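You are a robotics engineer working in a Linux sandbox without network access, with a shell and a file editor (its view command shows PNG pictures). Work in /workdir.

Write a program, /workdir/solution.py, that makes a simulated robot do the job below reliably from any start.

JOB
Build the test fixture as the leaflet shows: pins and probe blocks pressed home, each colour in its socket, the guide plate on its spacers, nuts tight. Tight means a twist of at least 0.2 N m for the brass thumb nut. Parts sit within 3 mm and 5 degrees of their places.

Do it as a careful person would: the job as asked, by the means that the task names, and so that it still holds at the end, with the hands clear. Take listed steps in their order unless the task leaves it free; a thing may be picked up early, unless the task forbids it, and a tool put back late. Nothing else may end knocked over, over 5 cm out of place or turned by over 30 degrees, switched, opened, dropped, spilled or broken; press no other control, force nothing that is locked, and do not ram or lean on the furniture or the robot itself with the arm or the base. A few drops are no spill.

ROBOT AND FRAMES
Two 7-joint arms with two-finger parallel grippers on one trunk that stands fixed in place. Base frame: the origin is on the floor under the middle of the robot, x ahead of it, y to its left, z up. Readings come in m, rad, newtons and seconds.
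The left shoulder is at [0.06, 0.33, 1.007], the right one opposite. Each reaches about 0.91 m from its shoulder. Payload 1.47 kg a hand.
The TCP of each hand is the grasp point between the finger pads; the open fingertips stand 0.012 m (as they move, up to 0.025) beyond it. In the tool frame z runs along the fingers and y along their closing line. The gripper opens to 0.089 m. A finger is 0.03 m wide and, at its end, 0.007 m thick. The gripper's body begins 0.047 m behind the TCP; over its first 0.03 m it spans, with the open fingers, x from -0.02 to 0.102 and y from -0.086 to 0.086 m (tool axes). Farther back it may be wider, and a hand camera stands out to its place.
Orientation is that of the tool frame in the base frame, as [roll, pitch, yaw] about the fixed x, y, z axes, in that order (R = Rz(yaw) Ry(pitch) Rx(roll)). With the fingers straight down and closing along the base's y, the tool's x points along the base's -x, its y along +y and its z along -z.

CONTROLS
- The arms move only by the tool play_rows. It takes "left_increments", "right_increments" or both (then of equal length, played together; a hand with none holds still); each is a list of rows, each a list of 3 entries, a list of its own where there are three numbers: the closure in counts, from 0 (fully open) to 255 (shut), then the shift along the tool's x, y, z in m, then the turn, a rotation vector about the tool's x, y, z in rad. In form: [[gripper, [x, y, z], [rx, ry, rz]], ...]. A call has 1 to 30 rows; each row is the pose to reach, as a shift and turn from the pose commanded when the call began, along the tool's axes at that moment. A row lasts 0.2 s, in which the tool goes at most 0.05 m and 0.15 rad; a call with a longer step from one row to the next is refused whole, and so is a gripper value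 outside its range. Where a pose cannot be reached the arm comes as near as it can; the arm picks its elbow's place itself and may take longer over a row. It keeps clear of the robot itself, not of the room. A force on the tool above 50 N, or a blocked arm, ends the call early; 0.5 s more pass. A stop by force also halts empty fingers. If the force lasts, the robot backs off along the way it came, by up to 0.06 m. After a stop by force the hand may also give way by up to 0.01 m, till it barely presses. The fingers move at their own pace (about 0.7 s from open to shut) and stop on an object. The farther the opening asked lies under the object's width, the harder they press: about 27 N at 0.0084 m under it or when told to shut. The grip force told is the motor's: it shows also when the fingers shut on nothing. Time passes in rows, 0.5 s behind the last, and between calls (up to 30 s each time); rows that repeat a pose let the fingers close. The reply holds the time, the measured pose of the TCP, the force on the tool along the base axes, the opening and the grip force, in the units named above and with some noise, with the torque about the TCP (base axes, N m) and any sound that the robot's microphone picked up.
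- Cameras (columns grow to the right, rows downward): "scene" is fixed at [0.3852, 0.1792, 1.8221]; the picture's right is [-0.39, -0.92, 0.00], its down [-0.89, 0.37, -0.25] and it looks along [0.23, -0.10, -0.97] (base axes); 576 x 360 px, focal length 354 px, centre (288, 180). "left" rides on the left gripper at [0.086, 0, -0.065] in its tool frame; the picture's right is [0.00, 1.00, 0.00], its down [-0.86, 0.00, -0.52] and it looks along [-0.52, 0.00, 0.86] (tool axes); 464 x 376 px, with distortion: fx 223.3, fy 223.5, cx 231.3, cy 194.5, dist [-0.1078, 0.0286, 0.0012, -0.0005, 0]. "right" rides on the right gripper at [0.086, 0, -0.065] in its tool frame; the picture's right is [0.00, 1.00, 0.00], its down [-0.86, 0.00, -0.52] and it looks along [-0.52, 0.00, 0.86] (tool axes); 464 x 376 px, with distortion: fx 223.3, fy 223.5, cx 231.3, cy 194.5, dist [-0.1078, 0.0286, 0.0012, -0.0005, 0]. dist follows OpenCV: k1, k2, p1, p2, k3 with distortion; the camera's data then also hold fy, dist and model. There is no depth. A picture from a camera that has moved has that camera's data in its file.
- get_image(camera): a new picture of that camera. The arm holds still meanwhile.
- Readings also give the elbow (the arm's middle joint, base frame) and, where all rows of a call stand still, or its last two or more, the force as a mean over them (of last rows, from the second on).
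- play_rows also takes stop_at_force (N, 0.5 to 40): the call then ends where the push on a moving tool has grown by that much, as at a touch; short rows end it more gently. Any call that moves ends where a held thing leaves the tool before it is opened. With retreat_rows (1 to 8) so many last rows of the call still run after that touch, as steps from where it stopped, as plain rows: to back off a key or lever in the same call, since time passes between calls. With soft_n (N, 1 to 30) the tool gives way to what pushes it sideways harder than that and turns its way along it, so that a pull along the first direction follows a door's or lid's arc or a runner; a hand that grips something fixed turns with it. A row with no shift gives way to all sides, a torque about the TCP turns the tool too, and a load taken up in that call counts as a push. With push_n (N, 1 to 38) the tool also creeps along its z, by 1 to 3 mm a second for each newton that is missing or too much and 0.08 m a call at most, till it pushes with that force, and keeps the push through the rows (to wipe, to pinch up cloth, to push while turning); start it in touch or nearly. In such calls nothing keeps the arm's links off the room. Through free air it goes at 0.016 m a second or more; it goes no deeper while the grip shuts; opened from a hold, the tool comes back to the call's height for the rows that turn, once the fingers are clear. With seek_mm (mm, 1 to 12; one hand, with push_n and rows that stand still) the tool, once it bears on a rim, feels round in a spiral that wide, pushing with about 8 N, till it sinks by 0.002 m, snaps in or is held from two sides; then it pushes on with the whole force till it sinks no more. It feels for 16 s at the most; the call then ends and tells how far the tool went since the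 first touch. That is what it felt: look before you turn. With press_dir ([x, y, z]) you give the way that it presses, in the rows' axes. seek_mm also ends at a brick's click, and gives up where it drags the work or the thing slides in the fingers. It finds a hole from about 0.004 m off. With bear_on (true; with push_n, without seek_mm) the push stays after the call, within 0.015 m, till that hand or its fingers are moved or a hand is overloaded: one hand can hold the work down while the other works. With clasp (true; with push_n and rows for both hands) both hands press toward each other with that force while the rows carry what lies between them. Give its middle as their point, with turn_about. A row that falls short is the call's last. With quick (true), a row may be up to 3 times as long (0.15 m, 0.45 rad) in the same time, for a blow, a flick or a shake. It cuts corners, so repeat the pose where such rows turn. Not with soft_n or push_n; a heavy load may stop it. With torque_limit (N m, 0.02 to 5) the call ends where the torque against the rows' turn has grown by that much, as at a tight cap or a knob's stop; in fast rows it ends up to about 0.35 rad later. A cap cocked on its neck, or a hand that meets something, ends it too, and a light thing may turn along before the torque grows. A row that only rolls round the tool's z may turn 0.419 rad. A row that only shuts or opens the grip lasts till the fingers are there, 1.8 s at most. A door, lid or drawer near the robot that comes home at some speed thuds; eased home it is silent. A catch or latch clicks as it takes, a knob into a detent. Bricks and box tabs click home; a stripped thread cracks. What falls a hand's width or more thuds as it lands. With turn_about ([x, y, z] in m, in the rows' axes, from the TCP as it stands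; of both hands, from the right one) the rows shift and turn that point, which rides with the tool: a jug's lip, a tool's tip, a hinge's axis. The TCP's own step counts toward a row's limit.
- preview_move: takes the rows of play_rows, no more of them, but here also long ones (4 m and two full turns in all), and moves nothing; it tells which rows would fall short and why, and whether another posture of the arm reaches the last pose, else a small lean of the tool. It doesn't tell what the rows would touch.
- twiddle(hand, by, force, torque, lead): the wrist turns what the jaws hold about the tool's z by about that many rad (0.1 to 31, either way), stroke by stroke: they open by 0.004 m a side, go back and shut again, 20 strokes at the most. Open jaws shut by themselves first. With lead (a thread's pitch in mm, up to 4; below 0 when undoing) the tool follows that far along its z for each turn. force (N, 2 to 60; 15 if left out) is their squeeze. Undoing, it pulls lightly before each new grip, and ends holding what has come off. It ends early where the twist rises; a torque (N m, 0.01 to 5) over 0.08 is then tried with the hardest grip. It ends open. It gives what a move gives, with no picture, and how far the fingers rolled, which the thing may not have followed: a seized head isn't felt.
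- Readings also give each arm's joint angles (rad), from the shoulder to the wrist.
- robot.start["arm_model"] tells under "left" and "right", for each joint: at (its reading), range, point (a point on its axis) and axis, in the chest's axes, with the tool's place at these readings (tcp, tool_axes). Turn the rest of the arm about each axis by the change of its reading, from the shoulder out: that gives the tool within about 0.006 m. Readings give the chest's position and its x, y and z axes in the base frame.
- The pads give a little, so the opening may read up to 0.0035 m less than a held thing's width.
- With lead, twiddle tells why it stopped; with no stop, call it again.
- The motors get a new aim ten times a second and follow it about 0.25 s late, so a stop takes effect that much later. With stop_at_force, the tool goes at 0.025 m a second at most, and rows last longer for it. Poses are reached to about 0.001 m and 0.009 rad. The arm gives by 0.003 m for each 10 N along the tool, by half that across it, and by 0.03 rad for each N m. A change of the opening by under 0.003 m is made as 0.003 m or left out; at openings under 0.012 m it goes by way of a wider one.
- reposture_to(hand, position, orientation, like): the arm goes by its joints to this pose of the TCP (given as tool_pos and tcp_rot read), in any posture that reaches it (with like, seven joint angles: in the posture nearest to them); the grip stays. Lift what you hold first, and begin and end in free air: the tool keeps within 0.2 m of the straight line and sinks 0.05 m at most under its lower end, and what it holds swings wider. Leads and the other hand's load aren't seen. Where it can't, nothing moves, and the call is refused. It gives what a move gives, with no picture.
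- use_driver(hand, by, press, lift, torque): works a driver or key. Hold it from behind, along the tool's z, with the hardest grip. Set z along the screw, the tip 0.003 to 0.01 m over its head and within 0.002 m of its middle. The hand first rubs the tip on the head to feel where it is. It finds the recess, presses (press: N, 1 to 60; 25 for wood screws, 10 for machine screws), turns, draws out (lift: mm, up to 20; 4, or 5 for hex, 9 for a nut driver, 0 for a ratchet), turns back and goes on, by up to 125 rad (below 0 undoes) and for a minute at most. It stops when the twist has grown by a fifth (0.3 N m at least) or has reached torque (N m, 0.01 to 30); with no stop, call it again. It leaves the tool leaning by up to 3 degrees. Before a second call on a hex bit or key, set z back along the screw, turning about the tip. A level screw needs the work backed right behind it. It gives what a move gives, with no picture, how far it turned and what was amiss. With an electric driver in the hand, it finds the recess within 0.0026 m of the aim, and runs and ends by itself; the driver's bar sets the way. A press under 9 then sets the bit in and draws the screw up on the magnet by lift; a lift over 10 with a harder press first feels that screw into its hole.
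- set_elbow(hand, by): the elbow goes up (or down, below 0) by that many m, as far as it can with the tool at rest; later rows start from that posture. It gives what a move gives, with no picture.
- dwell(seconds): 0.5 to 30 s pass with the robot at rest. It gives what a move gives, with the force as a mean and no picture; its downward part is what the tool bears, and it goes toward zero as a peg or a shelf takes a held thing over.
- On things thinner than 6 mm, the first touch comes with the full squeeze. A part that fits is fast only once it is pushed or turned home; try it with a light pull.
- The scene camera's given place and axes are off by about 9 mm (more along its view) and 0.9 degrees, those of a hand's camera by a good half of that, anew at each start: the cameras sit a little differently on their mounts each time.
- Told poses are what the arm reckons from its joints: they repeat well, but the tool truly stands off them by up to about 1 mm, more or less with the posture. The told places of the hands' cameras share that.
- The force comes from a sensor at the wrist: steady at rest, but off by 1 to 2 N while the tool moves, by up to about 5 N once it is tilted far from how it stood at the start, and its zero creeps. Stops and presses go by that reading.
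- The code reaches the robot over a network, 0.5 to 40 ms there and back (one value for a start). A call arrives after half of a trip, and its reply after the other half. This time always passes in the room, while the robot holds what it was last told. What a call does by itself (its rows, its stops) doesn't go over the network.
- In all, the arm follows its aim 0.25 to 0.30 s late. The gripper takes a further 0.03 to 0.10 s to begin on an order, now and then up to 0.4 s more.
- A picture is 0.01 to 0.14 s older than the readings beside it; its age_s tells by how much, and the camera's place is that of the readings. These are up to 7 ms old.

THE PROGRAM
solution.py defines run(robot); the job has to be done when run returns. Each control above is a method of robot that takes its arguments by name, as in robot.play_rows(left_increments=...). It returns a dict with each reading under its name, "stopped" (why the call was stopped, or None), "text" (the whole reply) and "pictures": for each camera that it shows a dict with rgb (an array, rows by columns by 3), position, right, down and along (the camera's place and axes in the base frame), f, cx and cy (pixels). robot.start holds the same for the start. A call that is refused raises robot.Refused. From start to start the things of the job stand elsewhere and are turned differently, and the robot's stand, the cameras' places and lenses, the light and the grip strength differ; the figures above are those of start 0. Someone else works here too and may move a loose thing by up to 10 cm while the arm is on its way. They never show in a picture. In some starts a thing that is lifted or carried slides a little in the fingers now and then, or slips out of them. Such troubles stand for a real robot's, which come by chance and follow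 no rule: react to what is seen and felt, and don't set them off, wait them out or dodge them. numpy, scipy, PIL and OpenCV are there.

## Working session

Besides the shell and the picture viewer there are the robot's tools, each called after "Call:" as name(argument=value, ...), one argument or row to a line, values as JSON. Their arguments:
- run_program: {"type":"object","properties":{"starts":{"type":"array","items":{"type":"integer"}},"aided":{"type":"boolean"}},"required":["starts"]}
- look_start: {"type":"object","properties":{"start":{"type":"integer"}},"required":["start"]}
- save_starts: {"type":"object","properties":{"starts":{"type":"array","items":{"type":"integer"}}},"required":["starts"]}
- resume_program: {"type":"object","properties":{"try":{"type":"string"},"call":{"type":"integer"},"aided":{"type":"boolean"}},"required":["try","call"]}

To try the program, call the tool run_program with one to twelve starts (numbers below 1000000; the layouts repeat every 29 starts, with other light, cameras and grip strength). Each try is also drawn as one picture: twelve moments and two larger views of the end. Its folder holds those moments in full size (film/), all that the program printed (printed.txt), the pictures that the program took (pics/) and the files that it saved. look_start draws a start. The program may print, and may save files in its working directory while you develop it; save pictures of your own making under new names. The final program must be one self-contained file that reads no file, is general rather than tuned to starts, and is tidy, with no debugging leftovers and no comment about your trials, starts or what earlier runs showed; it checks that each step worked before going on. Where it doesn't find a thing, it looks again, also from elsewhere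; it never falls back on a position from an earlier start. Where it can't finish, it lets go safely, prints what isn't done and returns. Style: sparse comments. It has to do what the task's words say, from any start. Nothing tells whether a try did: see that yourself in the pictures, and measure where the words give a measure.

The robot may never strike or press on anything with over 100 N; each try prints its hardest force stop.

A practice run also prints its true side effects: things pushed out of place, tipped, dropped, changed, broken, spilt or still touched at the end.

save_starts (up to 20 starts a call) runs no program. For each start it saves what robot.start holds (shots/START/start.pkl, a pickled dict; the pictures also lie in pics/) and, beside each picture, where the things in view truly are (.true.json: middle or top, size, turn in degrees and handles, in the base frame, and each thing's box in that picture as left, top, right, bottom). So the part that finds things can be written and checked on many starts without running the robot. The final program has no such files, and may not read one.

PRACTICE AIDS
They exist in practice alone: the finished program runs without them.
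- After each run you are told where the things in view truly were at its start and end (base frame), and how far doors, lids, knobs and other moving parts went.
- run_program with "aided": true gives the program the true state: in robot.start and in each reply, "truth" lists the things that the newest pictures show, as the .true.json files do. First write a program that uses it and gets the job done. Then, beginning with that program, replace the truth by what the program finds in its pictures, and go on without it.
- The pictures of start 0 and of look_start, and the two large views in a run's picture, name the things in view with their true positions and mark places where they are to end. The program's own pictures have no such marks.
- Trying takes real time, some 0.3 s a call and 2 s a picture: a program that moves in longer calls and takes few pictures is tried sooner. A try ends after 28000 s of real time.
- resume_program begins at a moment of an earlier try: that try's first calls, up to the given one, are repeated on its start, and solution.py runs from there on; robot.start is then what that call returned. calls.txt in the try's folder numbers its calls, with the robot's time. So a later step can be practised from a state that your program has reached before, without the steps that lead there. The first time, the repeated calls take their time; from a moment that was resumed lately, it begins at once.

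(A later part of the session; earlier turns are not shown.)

```bash
cd /workdir && ls && wc -l src/*.py && cat src/j_work.py
```

```text
__pycache__
build.py
c1.py
c2.py
c3.py
cfg.json
data
dev.py
dev_drop.py
dev_flip.py
dev_full.py
dev_reach.py
dev_run.py
dev_stop.py
dev_stress.py
dev_survey.py
dev_tail.py
dev_x1.py
dv.py
e1.py
e2.py
e3.py
e4.py
e44.py
e5.py
ed.py
exp1.py
exp2.py
final_045.py
g1.npy
g1.py
g2.py
k1.py
k2.py
kv.py
lg.sh
lib0.py
lim.sh
mkdata.py
mont.py
motion.py
n1.py
n10.py
n11.py
n12.py
n13.py
n14.py
n15.py
n16.py
n17.py
n2.py
n3.py
n4.py
n5.py
n6.py
n7.py
n8.py
n9.py
p1.py
p2.py
p3.py
p4.py
p5.py
p6.py
p7.py
p8.py
pic.py
pics
pv.py
q1.py
q2.py
q3.py
q4.py
q5.py
q6.py
q7.py
q8.py
r1.py
r2.py
r3.py
r4.py
r5.py
replay.py
runs
rv.py
s1.py
s2.py
s3.py
s4.py
s5.py
s6.py
s7.py
s8.py
shots
sm.sh
solution.py
src
src_bak_035
src_bak_039
src_bak_041
src_bak_043
src_bak_044
src_bak_045
src_old1
st.py
start0
t1.py
t2.py
t3.py
t4.py
t5.py
up.py
v
    88 src/a_base.py
    77 src/b_shape.py
    66 src/c_hand.py
   186 src/d_view.py
   288 src/e_arm.py
   192 src/f_parts.py
   147 src/g_survey.py
   279 src/h_scene.py
   282 src/i_plan.py
   404 src/j_work.py
    25 src/k_run.py
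  2034 total
# ---- Handling the parts

HOVER = 45 * MM
LEAD = 1.25 * MM
NUT_OPENING, NUT_HOME = 34 * MM, 46
FIRM_TORQUE, LEAST_TORQUE = 0.32, 0.25


def approach(scene, plan):
    """Brings the open hand down around the part, and tells whether it got there."""
    arm, part, hold = plan.arm, plan.part, plan.skew @ plan.hold
    back = way_back(part.pose @ hold)
    scene.use(arm)
    if not arm.travel(shifted(part.pose @ hold, HOVER * back), scene.terrain(), plan.opening):
        return False
    seen = scene.confirm(part, arm.look())
    if seen is None or apart(seen.place, part.place) > 4 * MM:
        return False
    part.pose = shifted(part.pose, (seen.place - part.place) * [1, 1, 0])
    tool = part.pose @ hold
    arm.move(shifted(tool, 32 * MM * back))
    if arm.move(tool, stop_at_force=5):
        arm.move(shifted(arm.pose, 0.7 * MM * back))
    log('   approach off', ((arm.pose - tool)[:3, 3] * 1e3).round(1))
    return (arm.pose - tool)[:3, 3] @ back < 2.5 * MM


def withdraw(arm, way=HOVER):
    arm.move(shifted(arm.aim, way * way_back(arm.aim)))
    if arm.off_aim() > 3:
        arm.settle()


def holding(plan):
    return abs(plan.arm.opening - plan.width) < min(3.5 * MM, plan.width / 2)


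def take(scene, plan):
    """Grips the part and lifts it, or rakes it into the open; tells whether the hand now holds it."""
    arm, part = plan.arm, plan.part
    if approach(scene, plan):
        if plan.rake is not None:
            start = arm.pose
            arm.move(shifted(arm.aim, plan.rake), stop_at_force=6)
            part.pose = shifted(part.pose, 0.8 * (arm.pose - start)[:3, 3])
        else:
            arm.set_grip(plan.width - 9 * MM)
            if holding(plan):
                part.pose = part.pose @ plan.skew
                slip = (inverse(part.pose @ plan.hold) @ arm.pose)[:3, 3] * [1, 0, 1]
                plan.hold = plan.hold @ motion(slip)
                arm.load = carry(inverse(plan.hold), part.form.hull)
                scene.loose.remove(part)
                withdraw(arm, 25 * MM)
                return True
            part.sure = False
            arm.set_grip(plan.opening)
    withdraw(arm)
    return False


def hold_seen(plan, view):
    """The hold as the hand's camera shows it, given the height at which the part was gripped."""
    part, inside = plan.part, copy(view)
    inside.carrier = part.pose @ plan.hold

    def matched(pose):
        spread = spread_of(1.5, 0.15, 1.5 if part.form.square else 3, 2)
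        pose = fit(part.shape, pose, [inside], (8, 5, 3, 2, 1), spread)
        return pose, agreement(part.shape, pose, [inside])[0]
    seen, share = matched(part.pose)
    keep('hand', view, Part(part.name, view.carrier @ inverse(plan.hold)), [])
    log('   in hand', ((view.carrier @ inverse(inside.carrier) @ (seen - part.pose))[:3, 3] * 1e3).round(1), (twist(seen @ inverse(part.pose)) / DEG).round(1), round(share, 2))
    if part.form is NUT:
        twin, twin_share = matched(overturned(part.pose))
        if twin_share > max(share + 0.07, 0.42):
            log('   TWIN', round(twin_share, 2))
            part.pose, seen, share = twin, twin, twin_share
    return inverse(seen) @ inside.carrier if share > 0.8 * part.form.enough else plan.hold


def bear_down(arm, tool, steps, depth):
    """Takes steps of a push (N) and a sway (mm) around the tool pose, till a snap or this height over that pose."""
    idle, snaps, across = arm.force, arm.snaps, np.cross(tool[:3, 1], UP)
    for push, x, y in steps:
        force = arm.force - idle
        step = (tool - arm.pose)[:3, 3] + (x * across + y * tool[:3, 1] + 0.3 * force) * MM
        step[2] = np.clip(0.7 * (force[2] - push), -5, 3) * MM
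        aim = nudged(arm.aim, np.r_[step, 0.7 * twist(tool @ inverse(arm.pose))])
        if arm.play([aim] * 2) or arm.snaps > snaps or arm.pose[2, 3] < tool[2, 3] + depth:
            break
        log('      lean', (twist(arm.pose @ inverse(tool)) / DEG).round(1))


def press(arm, tool):
    """Pushes towards the tool pose till something snaps in, swaying because it only does so when straight."""
    sway = 0, 0, 1.5, 3, 0, -1.5, -3, 0
    bear_down(arm, tool, [*product([19], (0, 0, 0) + sway, [0]), *product([30], sway, [0])], -8 * MM)


def hemmed_in(arm):
    """Whether the held part meets something on both sides."""
    middle, forces = arm.aim, []
    for side in (-1, 1, 0):
        arm.play([middle @ motion(side * 2 * MM * Y)] * 2)
        forces.append(arm.force @ middle[:3, 1])
    log('   hemmed', np.round(forces, 1))
    return forces[0] - forces[1] > 3.5


def give_way(arm, idle):
    """Eases a sideways force on the hand, which would jam the part or drag the fixture."""
    for _ in range(2):
        force = (arm.force - idle) * [1, 1, 0]
        if np.linalg.norm(force) > 4:
            arm.play([shifted(arm.aim, (0.2 * force).clip(-2, 2) * MM)] * 2)
            log('   gave way', force.round(1), (arm.force - idle).round(1))


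def lower(plan):
    """Lets the held part down into its berth, and tells whether it got there."""
    arm, berth, tool, snaps = plan.arm, plan.berth, plan.target @ plan.hold, plan.arm.snaps

    def above():
        return (arm.pose - tool)[2, 3] / MM

    def beneath():
        return shifted(tool, (arm.pose - tool)[:3, 3] * [1, 1, 0])
    arm.move(shifted(tool, (berth.sink + 5 * MM) * UP))
    arm.settle()
    idle = arm.force
    arm.move(shifted(tool, -6 * MM * UP), stop_at_force=4)
    log('   lowered', round(above(), 1), ((arm.pose - tool)[:2, 3] * 1e3).round(1))
    touch, enough = above(), 1.2 if plan.form in SHOULDERS else 3
    if not berth.home:
        return touch < 6 and holding(plan)
    caught = touch <= max(3, berth.sink / MM - 8) and plan.form is not BLOCK
    if plan.form is NUT:  # its height in the hand is less certain than the way it has to sink
        caught = touch < 1.5 or touch < 7.5 and hemmed_in(arm)
        enough = 8 if caught else np.clip(touch - 4, 3, 8)
    if plan.form is PIN:
        if above() > 7:
            spiral = heading(np.arange(14) * 1.2) * np.linspace(0, 2.6, 14)[:, None]
            bear_down(arm, tool, [(berth.force, x, y) for x, y, _ in spiral], 6.3 * MM)
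            log('   felt', round(above(), 1), ((arm.pose - tool)[:2, 3] * 1e3).round(1))
        if above() < 8.5 and holding(plan):
            press(arm, beneath())
        arm.play([shifted(arm.pose, MM * UP)] * 2)
    elif not caught and arm.snaps == snaps and holding(plan):
        arm.play([arm.aim] * 3, push_n=berth.force, press_dir=(-arm.pose[2, :3]).tolist(), seek_mm=3)
        give_way(arm, idle)
    for _ in range(4):
        if 3 < above() < berth.sink / MM - 9 and holding(plan):
            arm.move(shifted(beneath(), -4 * MM * UP), stop_at_force=6)
    log('   pressed', round(above(), 1), ((arm.pose - tool)[:2, 3] * 1e3).round(1), arm.snaps - snaps)
    plan.part.fast = arm.snaps > snaps
    return plan.part.fast or above() < enough and offset(arm.pose, tool) < 8 * MM and holding(plan)


def let_go(scene, plan, pose):
    arm, part = plan.arm, plan.part
    arm.set_grip(plan.width + (24 if part.form is PLATE else 8) * MM)
    arm.load = arm.load[:0]
    part.pose = pose = shifted(pose, -max(plan.terrain.gap(pose, part.form.skin, 0), 0) * UP)
    scene.loose.append(part)
    withdraw(arm)
    seen = scene.confirm(part, arm.look())
    part.fresh = part.fast or seen is not None and part.form is not PLATE
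    if seen and not part.fast:
        part.pose = shifted(pose, (seen.place - part.place) * [1, 1, 0])


def deliver(scene, plan):
    """Carries the held part to its berth, or to another if need be; tells whether it got there."""
    arm, part, failures = plan.arm, plan.part, []
    for attempt in range(7):
        above = shifted(plan.target @ plan.hold, (plan.berth.sink + 12 * MM) * UP)
        arrived = holding(plan) and arm.travel(above, plan.terrain)
        if not holding(plan):
            break
        view, planned, change = arm.look(), plan.target @ plan.hold, np.eye(4)
        plan.hold = hold_seen(plan, view)
        arm.load = carry(inverse(plan.hold), part.form.hull)
        if plan.target[2, 3] > scene.fixture[2, 3]:
            held = [(part.shape, arm.pose @ inverse(plan.hold))]
            change = scene.follow_fixture(view, held, doubted=attempt == 3 and plan.form is not PLATE)
        plan.target = change @ plan.target
        tool = plan.target @ plan.hold
        as_planned = distance(planned, tool) < 0.5 and offset(planned, tool) < 6 * MM
        if arrived and as_planned and distance(arm.aim, view.carrier) < 0.5:
            if lower(plan):
                let_go(scene, plan, plan.target)
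                return True
            if not holding(plan):
                break
            failures.append(plan.target)
            withdraw(arm, plan.berth.sink + 12 * MM)
        revised = Plan(scene, part, plan.seat)
        revised.consider({arm: np.zeros(1)}, plan.hold[None], plan.width, [plan.opening], failures)
        if not revised.arm and distance(planned, tool) > 3:
            break
        plan = revised if revised.arm else plan
        log('   revised', round(revised.cost, 1), plan.target[:3, 3])
    put_back(scene, plan)
    return False


def put_back(scene, plan):
    """Returns the held part to where it lay, or looks for it where it has fallen."""
    arm = plan.arm
    plan.berth, plan.target = Berth(plan.part.pose[None]), plan.part.pose
    above = shifted(plan.target @ plan.hold, 20 * MM * UP)
    if not any(not holding(plan) or arm.travel(above, scene.terrain()) for _ in range(3)):
        raise Unfinished(f'a {plan.part.name} could not be put back')
    if holding(plan):
        lower(plan)
        let_go(scene, plan, arm.pose @ inverse(plan.hold))
    else:
        arm.load, arm.aim, place = arm.load[:0], arm.pose, (arm.pose @ inverse(plan.hold))[:3, 3]
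        withdraw(arm)
        scene.search_around(place, plan.part.name)


def press_home(scene, part, seat):
    """Presses on the shoulder of a part that stands loose in its seat, and tells whether it is now home."""
    gap, height = np.array(SHOULDERS[part.form]) * MM
    pitches = np.arange(-15, 16, 5)
    holds = hold_at(gap, pitches, 0 * pitches, -7 * np.abs(np.tan(pitches * DEG)))
    tools = shifted(scene.at(*seat, 0), height * UP) @ pairings(part.form.turns, holds)
    terrain, opening = scene.terrain([part]), gap + (14 if part.form is PIN else 0) * MM
    costs = crowding(terrain, tools, opening) + 25 * angle(tools[:, :3, 2], -UP) ** 2
    costs = {arm: costs + arm.strain(tools) + arm.parked + 0.03 * distance(arm.aim, tools) for arm in scene.arms}
    arm = min(costs, key=lambda arm: costs[arm].min())
    tool, snaps = tools[costs[arm].argmin()], arm.snaps
    scene.use(arm)
    if not arm.travel(shifted(tool, 35 * MM * UP), scene.terrain(), opening):
        return False
    tool = scene.follow_fixture(arm.look()) @ tool
    if offset(tool, arm.pose) > 6 * MM:
        return False
    arm.move(shifted(tool, 25 * MM * UP))
    if not arm.move(shifted(tool, 8 * MM * UP), stop_at_force=4) and arm.settle():
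        arm.set_grip(0 if part.form is PIN else gap)
        press(arm, tool)
        log('   shoulder', round((arm.pose - tool)[2, 3] * 1e3, 1), arm.snaps - snaps)
        part.fast = arm.snaps > snaps or abs(arm.pose[2, 3] - tool[2, 3]) < 2 * MM and arm.force[2] > 20
        arm.play([shifted(arm.pose, MM * UP)] * 2, [arm.grip, opening])
    withdraw(arm, 40 * MM)
    return part.fast


def stance(scene, nut):
    """The arm and hold that run the nut down soonest, the turns between which they work, and the turn of a row."""
    turns, terrain, width, options = np.arange(0, 720, 5), scene.terrain([nut]), 2 * NUT.half[1], []
    for pitch in (0, 6, -6, 12, -12, 18, -18, 24, -24):
        hold = hold_at(width, pitch, 0, 5 - 15 * abs(np.sin(pitch * DEG)))
        tools = motion(np.r_[nut.place[:2], scene.fixture[2, 3] + NUT_HOME * MM]) @ about(UP, -turns) @ hold
        free = np.tile(crowding(terrain, tools[:72], NUT_OPENING) < HOPELESS, 2)
        for arm in scene.arms:
            ends = np.flatnonzero(np.r_[True, ~free | (arm.strain(tools) > 0.8), True])
            longest = np.diff(ends).argmax()
            first, last = ends[longest] * 5 * DEG, min(ends[longest + 1] - 2, ends[longest] + 62) * 5 * DEG
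            step = 0.14 if pitch else 0.4
            if last > first + 0.3:
                cost = 4 / (last - first) + 0.4 / step + 0.2 * arm.parked + 0.03 * abs(pitch)
                options.append((cost, arm, hold, first, last, step))
    if not options:
        raise Unfinished('a nut is out of reach')
    return min(options, key=lambda option: option[0])[1:]


def tighten(scene, nut, stud):
    """Turns the nut in strokes till it resists, then to its torque; tells whether it is tight."""
    arm, hold, first, last, step = stance(scene, nut)
    log('>> stance', arm.name, np.round([angle(hold[:3, 2], -UP) / DEG, first, last], 2))
    centre, turn, total, torque = nut.place.copy(), first, 0.0, FIRM_TORQUE

    def tool(turn, start=None):
        return motion(centre - (0 if start is None else LEAD * (turn - start) / (2 * np.pi)) * UP, -turn * UP) @ hold

    def between(start, end):
        return np.linspace(start, end, int(abs(end - start) / step) + 2)[1:]
    scene.use(arm)
    arm.travel(shifted(tool(first), HOVER * UP), scene.terrain(), NUT_OPENING)
    scene.follow_fixture(arm.look())
    centre[:2] = scene.at(*stud, 0)[:2, 3]
    tight = False
    if not arm.travel(shifted(tool(first), 25 * MM * UP), scene.terrain()):
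        return False
    if not arm.move(tool(first), stop_at_force=6) or arm.pose[2, 3] < tool(first)[2, 3] + 3 * MM:
        while total < 22 * np.pi and not tight:
            rows = [arm.aim, *paced(straight(arm.aim, tool(turn))), *map(tool, [*between(turn, first), first, first])]
            arm.play(rows, [NUT_OPENING] * (len(rows) - 1) + [0])
            if abs(arm.opening - 2 * NUT.half[1]) > 4 * MM:
                break
            resisted = arm.play([tool(each, first) for each in between(first, last)], torque_limit=0.13)
            middle = (first + last) / 2
            turn = middle - twist(arm.pose @ inverse(tool(middle)))[2]
            total += max(turn - first, 0.5)
            centre[2] = max(centre[2] - LEAD * (turn - first) / (2 * np.pi), scene.fixture[2, 3] + NUT_HOME * MM)
            if resisted or total > 15 * np.pi:
                tight = 'rose to the torque' in (arm.twiddle(by=0.9, lead=LEAD / MM, torque=torque) or '')
                torque = max(torque - 0.02, LEAST_TORQUE)  # a weak grip slips before the firm torque
        arm.set_grip(NUT_OPENING)
    withdraw(arm)
    nut.pose = motion(centre)
    log('   turns', round(total / 6.283, 2), tight)
    return tight


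def seated(scene, part, seat):
    off = inverse(scene.at(*seat, SEATS[part.form][0])) @ part.pose
    upright = abs(off[2, 2]) if part.form.reversible else off[2, 2]
    height, lean = {PLATE: (3, 2), SPACER: (4, 12)}.get(part.form, (10, 12))
    return np.linalg.norm(off[:2, 3]) < 3.5 * MM and abs(off[2, 3]) < height * MM and upright > np.cos(lean * DEG)


# ---- The job

def carry_out(scene, plan):
    for part in scene.loose:
        part.fresh = False
    log('>> plan', plan.part.name, ((plan.part.place - scene.fixture[:3, 3]) * 1e3).round(), describe(plan))
    return plan.arm is not None and take(scene, plan) and deliver(scene, plan)


def set_aside(scene, lead):
    """Carries a part to an open spot on the tray."""
    for failures in range(3):
        scene.examine(lead)
        lead = min(scene.loose, key=lambda part: apart(part.place, lead.place) + (not part.fresh), default=lead)
        if not lead.fresh or carry_out(scene, Plan(scene, lead, None, failures).choose()):
            return


def clear_ahead(scene, steps):
    """Sets aside the parts that would be hard to get at once the fixture has grown."""
    def near(part):
        x, y, _ = carry(inverse(scene.fixture), part.place)[0] / MM
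        return x > -100 and abs(y) < 175 and part.form is not PLATE
    for lead in filter(near, list(scene.loose)):
        if lead in scene.loose and lead.name == 'unknown':
            scene.examine(lead)
    for part in filter(near, list(scene.loose)):
        turn = max((k for k, (name, _) in enumerate(steps) if name == part.name), default=0)
        if part in scene.loose and turn > 1:
            future = copy(scene)
            future.fitted = [Part(name, scene.at(*seat, SEATS[FORMS[name]][0])) for name, seat in steps[:turn]]
            takings = Plan(future, part, steps[turn][1]).pickings()[0]
            ease = min(np.min(taking, initial=HOPELESS) for taking in takings.values())
            log('   ahead', part.name, ((part.place - scene.fixture[:3, 3]) * 1e3).round(), round(ease, 1))
            if ease > 4:
                set_aside(scene, part)


def fit_part(scene, name, seat):
    """Brings a part of this name into the seat, move by move, and makes it fast."""
    failures = cleared = 0
    for _ in range(18):
        for lead in list(filter(scene.aboard, scene.loose)):
            if lead in scene.loose and not lead.sure:
                scene.examine(lead)
        part = scene.find(name, scene.at(*seat, 0)[:3, 3])
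        if seated(scene, part, seat):
            fasten = {PIN: press_home, BLOCK: press_home, NUT: tighten}.get(part.form)
            if part.fast or fasten is None or fasten(scene, part, seat):
                scene.loose.remove(part)
                scene.fitted.append(part)
                return
            part.fresh, failures = False, failures + 1
            if part.form is NUT and failures > 4:
                break
            if part.form is NUT or failures % 3:
                continue
        plan = Plan(scene, part, seat, failures).choose()
        hindrances = [other for other in scene.loose if other is not part and other.form is not PLATE
                      and (scene.aboard(other) or plan.cost > 24 and apart(other.place, part.place) < 65 * MM)]
        if hindrances and cleared < 3:
            set_aside(scene, min(hindrances, key=lambda other: apart(other.place, part.place)))
            cleared += 1
        elif not carry_out(scene, plan):
            scene.mishaps += [part.place] * (plan.rake is None)
            failures += 1
    raise Unfinished(f'a {name} could not be fitted')


def steps_of(colours):
    blocks = [(colour + ' block', socket) for colour in COLOURS for socket, shown in zip(SOCKETS, colours)
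              if shown == colour]
    return ([('pin', bush) for bush in BUSHES] + blocks + [('spacer', stud) for stud in STUDS]
            + [('plate', (0, 0))] + [('nut', stud) for stud in STUDS])


def assemble(scene, steps):
    """Works through the steps, taking each off the list when it is done."""
    clear_ahead(scene, steps)
    while steps:
        snapshot(scene, len(scene.fitted))
        fit_part(scene, *steps[0])
        steps.pop(0)
    snapshot(scene, len(scene.fitted))
    for nut, stud in zip([part for part in scene.fitted if part.form is NUT], STUDS):
        if not any(tighten(scene, nut, stud) for _ in range(2)):
            raise Unfinished('a nut did not stay tight')
```

```bash
cd /workdir && cat src/i_plan.py src/k_run.py
```

```text
# ---- Planning a move

# A form in its seat: height over the deck (mm), how far it sinks in (mm), the push (N), the tool's most lean (degrees).
SEATS = {PIN: (18, 9, 4, 92), BLOCK: (16, 8, 20, 26), SPACER: (16, STUD_TOP, 5, 46), PLATE: (32, 20, 8, 16),
         NUT: (53, 7, 5, 92)}
# A push fit's shoulder: the opening that sets the fingertips on it, and its height over the deck when home (mm).
SHOULDERS = {PIN: (4.2, 25), BLOCK: (13, 24)}
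SHANK = 4.2 * MM
SQUARELY = np.eye(4)


def about(axis, degrees):
    return motion(0, np.multiply.outer(degrees, axis) * DEG)


def pairings(poses, others):
    return (poses[:, None] @ others).reshape(-1, 4, 4)


def hold_at(width, pitch, across, deep):
    """The tool closing along y, pitched from straight down, with its tip so many mm past the origin."""
    shift = np.multiply.outer(across * MM, X) + np.multiply.outer(deep * MM - fingertip(width), UP)
    return about(Y, pitch) @ frame(X, -UP) @ motion(shift)


def shank_holds(pitch, past):
    """Holds on a pin's shank with the fingers' corner just over its shoulder, on which it bears if the pin slips."""
    holds = hold_at(SHANK, -pitch, 15 + 0 * pitch, 0 * pitch)
    return shifted(holds, np.multiply.outer(-past * np.cos(2 * pitch * DEG), X) * MM + 9.5 * MM * UP)


@cache
def holds_of(form, by):
    """Tool poses in the part's frame that grip it by its sides, ends or shank, their costs and the width gripped."""
    if by == 'shank':
        pitch, past = grid((0, 15, 30, 45, 60, 70, 75, 80, 83, 86, 90), np.arange(0.5, 5, 1)).T
        costs = 0.3 * (3.5 - past).clip(0) + 0.6 * (3 - past - 0.16 * (90 - pitch)).clip(0) ** 2
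        return pairings(form.turns, shank_holds(pitch, past)), np.tile(costs, len(form.turns)), SHANK
    if by == 'ends':
        stations, width = motion((form.head - form.foot) / 2 * UP, np.pi / 2 * X)[None], form.head + form.foot
        contact, least, gain = level_shifts(1, 1)[:, [0, 2, 1]], 0.99, 1
    else:
        stations, width = form.turns @ motion(form.handle), 2 * form.half[1]
        breadth = np.linspace(-0.95, 0.95, 12) if form is BLOCK else [0]
        contact = grid(breadth, [0], np.linspace(-0.95, 0.95, 20)) * form.half
        least, gain = 0.15 if form is BLOCK else 0.45, max(form.half[2] / (11 * MM), 1)
    pitch, across, deep = grid(np.r_[-180:180:10, -15, -5, 5, 15], np.arange(-12, 13, 4), np.r_[-5:8:1.5, 9, 12]).T
    holds, tip = hold_at(width, pitch, across, deep), fingertip(width)
    pads = carry(inverse(holds), contact)
    cover = gain * ((np.abs(pads[..., 0]) < 13.5 * MM) & (pads[..., 2] < tip - 1.4 * MM)).mean(1)
    costs = 4 * (1 - cover).clip(0) ** 2 + 0.5 * (across / 12) ** 2 + 0.1 * (5 - deep).clip(0) * (gain == 1)
    good = cover > least
    if form is PLATE:
        good &= carry(holds, grid((-15 * MM, 15 * MM), [0], [tip]))[..., 2].min(1) > 1.5 * MM - form.half[2]
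    if form is PLATE or by == 'ends':
        stations = np.concatenate([stations, stations @ about(UP, 180)])
    return pairings(stations, holds[good]), np.tile(costs[good], len(stations)), width


def crowding(terrain, tools, opening):
    """0 where the hand has ample room, growing as it has less, and HOPELESS where it has too little."""
    fingers, body = hand_skin(opening, 4)
    costs = np.zeros(len(tools))
    checks = [(fingers[::11], 2, 1.2, 2, 0), (body[::11], 6, 5, 6, 0),
              (body, 6, 5, 15, 1), (fingers, 2, 1.2, 2.5, 0.3), (fingers[::2], 4, -99, 0, 0.6)]
    for points, margin, least, ample, weight in checks:
        for some in np.array_split(np.flatnonzero(costs < HOPELESS), len(tools) // 400 + 1):
            gap = terrain.gap(tools[some], points, margin) / MM
            costs[some] += HOPELESS * (gap < least) + weight * ((ample - gap) / min(ample - least, 10)).clip(0, 1)
    return costs


def way_back(tools):
    """The direction between the pads that is nearest to upright."""
    return unit(UP - tools[..., :3, 1] * tools[..., 2:3, 1])


class Berth:
    """Poses in which a part can be put down, and what each costs until the part is home."""

    def __init__(self, poses, sink=0, force=0, lean=92, home=False):
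        self.poses, self.costs = poses, np.zeros(len(poses))
        self.sink, self.force, self.lean, self.home = sink * MM, force, lean * DEG, home

    def floors(self, holds):
        """The costs of putting the part down with each hold in each pose, the arm and its room aside."""
        lean = np.arccos(np.clip(-holds[:, :3, 2] @ self.poses[:, 2, :3].T, -1, 1))
        return self.costs + HOPELESS * (lean > self.lean) + self.home * (lean / self.lean) ** 2

    def efforts(self, arm, holds):
        costs = self.floors(holds)
        hold, pose = np.nonzero(costs < HOPELESS)
        costs[hold, pose] += arm.strain(self.poses[pose] @ holds[hold])
        return costs


class Plan:
    """The cheapest next move that brings a part nearer to its seat: onto it, upright onto the deck, or onto the tray.

    Without a seat, the part is only set aside on the tray.
    """

    def __init__(self, scene, part, seat, failures=0):
        self.scene, self.part, self.form, self.seat, self.terrain = scene, part, part.form, seat, scene.terrain([part])
        self.scatter = min(0.7 * failures, 4)
        self.waves = np.random.default_rng(failures).normal(size=12) * np.tile([2, 2, 4, 60], 3)
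        self.turns = np.concatenate([self.form.turns @ about(X, flip) for flip in (0, 180)[:1 + self.form.reversible]])
        height, *fitting = SEATS[self.form]
        self.berths = [Berth(scene.at(*seat, height) @ self.turns, *fitting, home=True) if seat else self.spots()]
        self.later = [(3, Plan.sites), (7, Plan.spots)][self.form is PIN:] if seat and self.form is not PLATE else []
        self.cost = HOPELESS / 2
        self.arm = self.hold = self.width = self.opening = self.berth = self.target = self.rake = None
        self.skew = SQUARELY

    def sites(self):
        sites = [self.scene.at(*site, self.form.foot / MM) for site in SITES]
        turns = about(UP, np.arange(0, 360, 15)) if self.form is BLOCK else self.turns
        free = [site @ turns for site in sites if self.terrain.gap(site, self.form.hull, 6) > -MM]
        return Berth(np.reshape(free, (-1, 4, 4)))

    def spots(self):
        now = shifted(self.part.pose, -self.part.place)
        rests = [min(levelled(now) @ self.form.turns, key=lambda pose: distance(pose, now))]
        if self.form in (PIN, NUT) and abs(rests[0][2, 2]) > 0.5:
            rests = list(frame(UP, X) @ self.form.turns[::6])
        rests = np.array(rests + [np.eye(4)] * (self.form is NUT))
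        over = 11 * MM * (self.form is NUT and now[2, 2] < -0.5)  # fingers that turn a nut over stand out below it
        rests = shifted(rests, (over - carry(rests, self.form.skin)[..., 2].min(1))[:, None] * UP)
        spots = carry(self.scene.tray, grid(np.arange(-140, 115, 20), np.arange(-335, 340, 20), [BOARD]) * MM)
        spots = spots[(self.terrain.height(spots, 22) < spots[:, 2] + MM) & (apart(spots, self.part.place) > 40 * MM)]
        costs = sum(self.terrain.height(spots, margin) > spots[:, 2] + above * MM
                    for margin, above in ((30, 1), (45, 1), (60, 40)))
        costs = costs + 3 * apart(spots, self.scene.at(-100, 0, 0)[:3, 3])
        chosen = []
        for k in np.argsort(costs):
            if len(chosen) < 24 // len(rests) and (apart(spots[k], spots[chosen]) > 35 * MM).all():
                chosen.append(k)
        spot, yaw, rest = grid(chosen, np.arange(0, 360, 20), range(len(rests))).astype(int).T
        poses = shifted(about(UP, yaw) @ rests[rest], spots[spot])
        free = self.terrain.gap(poses, self.form.hull, 6) > -MM
        berth = Berth(poses[free], lean=55)
        berth.costs += (costs[spot] + 2 * (rest < len(rests) - 1) * (self.form is NUT))[free]
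        return berth

    def onward(self, poses):
        """For each resting pose, the cost of the easiest move on to one of the berths known so far."""
        if self.form is PIN:
            width, usual = SHANK, shank_holds(np.array([80, 86, 90]), np.array([0.5, 2.5, 3.5]))
        else:
            width = 2 * self.form.half[1]
            usual = hold_at(width, *np.r_[grid((0, 10, -10, 20, -20), (-8, 0, 8), [4]), [(-80, 4, 4), (-90, 12, 4)]].T)
        holds = pairings(self.form.turns, usual)
        tools = poses @ holds[:, None]
        level = (tools[..., 2, 2] < -0.93) & (np.abs(tools[..., 2, 1]) < 0.13)
        room, costs = crowding(self.terrain, tools[level], width + 12 * MM), []
        used = level.any(1)
        for arm, berth in product(self.scene.arms, self.berths):
            taking = np.full(level.shape, float(HOPELESS))
            taking[level] = room + arm.strain(tools[level])
            putting = berth.efforts(arm, holds[used])
            putting[putting < 12] += self.room((berth.poses @ holds[used, None])[putting < 12], width)
            costs.append((taking[used] + putting.min(1, initial=HOPELESS)[:, None]).min(0, initial=HOPELESS))
        return 3 + np.min(costs, 0)

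    def room(self, tools, width):
        """The crowding of the hand as it puts the part down and lets go."""
        return 0.7 * sum(crowding(self.terrain, tools, width + more * MM) for more in (0, 8))

    def each_berth(self, floor):
        """The berths that could still beat the best move so far; the dearer ones are worked out when needed."""
        yield from self.berths
        while self.later and self.later[0][0] + floor < self.cost:
            berth = self.later.pop(0)[1](self)
            if len(berth.poses):
                berth.costs += self.onward(berth.poses).clip(max=25)
                self.berths.append(berth)
                yield berth

    def consider(self, takings, holds, width, openings, failures=()):
        """Pairs the holds, at their costs for each arm, with the poses of all berths and keeps the best pair."""
        for berth in self.each_berth(min(taking.min() for taking in takings.values())):
            if berth.home and self.form is PIN and width > SHANK:
                continue
            count, floors = len(berth.poses), berth.floors(holds).min(1, initial=HOPELESS)
            doubt = sum(2.5 * (distance(berth.poses, failed) < 0.5) + 2 * (offset(berth.poses, failed) < 10 * MM)
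                        for failed in failures)
            for arm, taking in takings.items():
                usable = np.argsort(taking + floors)[:min((taking + floors < self.cost).sum(), 120000 // (count + 1))]
                cameras = [(poses @ holds[usable, None])[..., :3, 0] for poses in (self.part.pose, berth.poses)]
                totals = taking[usable, None] + berth.efforts(arm, holds[usable]) + doubt + 0.15 * angle(*cameras)

                def surcharge(some):
                    return self.room(berth.poses[some % count] @ holds[usable[some // count]], width)
                cost, best = cheapest(np.where(totals < self.cost, totals, HOPELESS).ravel(), surcharge)
                if cost < self.cost:
                    chosen = usable[best // count]
                    self.cost, self.arm, self.berth, self.target = cost, arm, berth, berth.poses[best % count]
                    self.hold, self.opening, self.width = holds[chosen], openings[chosen], width

    def pickings(self, by='sides', skew=SQUARELY):
        """What the holds that there is room for cost each arm, the holds, the width and the openings to come with.

        With a skew, the part is left to turn by that much as the fingers close on it.
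        """
        holds, costs, width = holds_of(self.form, by)
        tools = self.part.pose @ skew @ holds
        slope, steepest = np.abs(tools[:, 2, 1]), 0.8 if self.form is PLATE else 0.6
        costs = costs + 6 * slope ** 2 + HOPELESS * ((tools[:, 2, 2] > -0.55) | (slope > steepest))
        costs[costs < HOPELESS] += crowding(self.terrain, tools[costs < HOPELESS], width) / 2
        holds, tools, costs = (each[costs < HOPELESS / 2] for each in (holds, tools, costs))
        terrain, spare = (self.terrain, [12, 6]) if skew is SQUARELY else (self.scene.terrain(), [24, 15])
        openings = width + np.array(spare) * MM
        room = np.array([crowding(terrain, tools, opening) for opening in openings]) + [[0], [0.8]]
        askew = np.abs(tools[:, 2, 1]) > 0.1
        on_the_way = shifted(tools[askew], 15 * MM * way_back(tools[askew]))
        room[:, askew] += crowding(self.terrain, on_the_way, openings[1]) / 2
        return self.takings(tools, costs + room.min(0)), holds, width, openings[room.argmin(0)]

    def takings(self, tools, costs):
        """What the poses cost each arm. After failures the costs are scattered, so that another is tried."""
        costs = costs + self.scatter * (1 + np.sin(tools[:, :3].reshape(-1, 12) @ self.waves))
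        return {arm: costs + 0.7 * arm.parked + arm.strain(tools) for arm in self.scene.arms}

    def consider_rakes(self):
        """A sweep of the shut fingertips against the top of a part that is hemmed in, to push it into the open."""
        part, terrain, skin = self.part, self.terrain, carry(self.part.pose, self.form.skin)
        level = skin[:, 2].max() - 3 * MM
        crest = skin[skin[:, 2] > level]
        way, length = grid(np.arange(0, 360, 15) * DEG, np.array([14, 25, 38]) * MM).T
        ways, shifts = heading(way), heading(way) * length[:, None]
        gaps = np.array([terrain.gap(shifted(part.pose, step * shifts / 6), self.form.skin, 1) for step in range(7)])
        ends = terrain.rested(shifted(part.pose, shifts), self.form.skin)
        afar = np.min([apart(ends[:, :3, 3], arm.shoulder + 0.7 * X) for arm in self.scene.arms], 0)
        costs = np.minimum(self.onward(ends) + 40 * length, 20 + 80 * (afar - afar.min()))
        costs += 1500 * (gaps[0] - gaps.min(0) - MM).clip(0)
        costs += sum(terrain.height(ends[:, :3, 3], margin) > level - 6 * MM for margin in (15, 22))
        costs += 30 * (ends[:, 0, 3] < min(part.place[0], self.scene.tray[0, 3] - 150 * MM))
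        yaw, pitch = grid(np.arange(0, 360, 15), np.arange(-45, 46, 15)).T
        tools = about(UP, yaw) @ hold_at(0, pitch, 0 * yaw, 0 * yaw)
        tips = carry(tools, grid((-15 * MM, 15 * MM), (-6.6 * MM, 6.6 * MM), [fingertip(0)]))
        lowest = tips[..., 2:] < tips[..., 2:].min(1, keepdims=True) + MM
        middles = (tips * lowest).sum(1) / lowest.sum(1)
        back = ((tips - middles[:, None]) * lowest @ ways.T).max(1) - ((crest - crest.mean(0)) @ ways.T).min(0) + 5 * MM
        places = np.r_[crest.mean(0)[:2], level] - middles[:, None] - back[..., None] * ways
        starts = shifted(tools[:, None], places).reshape(-1, 4, 4)
        sweeps, whole_scene = np.tile(shifts + 5 * MM * ways, (len(tools), 1)), self.scene.terrain()

        def surcharge(some):
            room = [crowding(terrain, shifted(starts[some], share * sweeps[some]), 0) for share in (0.35, 0.7, 1)]
            return np.max(room, 0) + crowding(whole_scene, starts[some], 0)
        for arm, taking in self.takings(starts, (10 + costs + np.abs(pitch[:, None]) / 30).ravel()).items():
            taking += arm.strain(shifted(starts, sweeps))
            cost, best = cheapest(np.where(taking < self.cost, taking, HOPELESS), surcharge)
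            if cost < self.cost:
                self.cost, self.arm, self.opening, self.rake = cost, arm, 0.0, sweeps[best]
                self.hold, self.skew = inverse(part.pose) @ starts[best], SQUARELY

    def grips(self):
        """The ways to grip the part: an extra cost, what it is gripped by, and the skew."""
        up, faces = self.part.pose[2, :3], ['shank'] * (self.form is PIN) + ['sides']
        if self.form is PLATE:
            return [(0, 'sides', SQUARELY)]
        skews = [(0, SQUARELY)] + [(extra, about(up, turn)) for extra, turn in ((4, 15), (4, -15), (6, 30), (6, -30))]
        off_tray = self.part.place[2] < self.terrain.board + 3 * MM  # a pin that escapes there may roll off the table
        ways = [(extra + 6 * (by == 'shank' and off_tray), by, skew) for extra, skew in skews for by in faces]
        if self.form is BLOCK and abs(up[2]) < 0.5:
            ways += [(7, 'sides', shifted(about(UP, roll), 2.5 * MM * up)) for roll in (20, -20)]
        return ways + [(9 if self.form is BLOCK else 5, 'ends', SQUARELY)]

    def choose(self):
        for extra, by, skew in self.grips():
            best = self.cost
            room = skew is SQUARELY or self.terrain.gap(self.part.pose @ skew, self.form.skin, 0) > -3 * MM
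            if room and extra + 3 < best:
                takings, holds, width, openings = self.pickings(by, skew)
                if len(holds):
                    self.consider({arm: taking + extra for arm, taking in takings.items()}, holds, width, openings)
                self.skew = skew if self.cost < best else self.skew
        if self.cost > 20 and self.form is not PLATE:
            list(self.each_berth(0))
            self.consider_rakes()
        return self
def stand_down(scene):
    """Puts down whatever a hand still holds and takes both hands clear."""
    for arm in sorted(scene.arms, key=lambda arm: arm.parked):
        with suppress(scene.robot.Refused):
            arm.aim = arm.pose
            if len(arm.load):
                arm.move(shifted(arm.aim, -0.2 * UP), stop_at_force=4)
                arm.set_grip(arm.opening + 8 * MM)
                arm.load = arm.load[:0]
                withdraw(arm)
            scene.park(arm)


def run(robot):
    scene, steps = Scene(robot), None
    try:
        scene.survey()
        steps = steps_of(scene.colours)
        assemble(scene, steps)
        print('The fixture is built.')
    except Exception as trouble:
        log(_tb.format_exc())
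        left = 'all parts' if steps is None else ', '.join(name for name, _ in steps) or 'the last check of the nuts'
        print(f'Stopped: {trouble}. Not done: {left}.')
    stand_down(scene)
```

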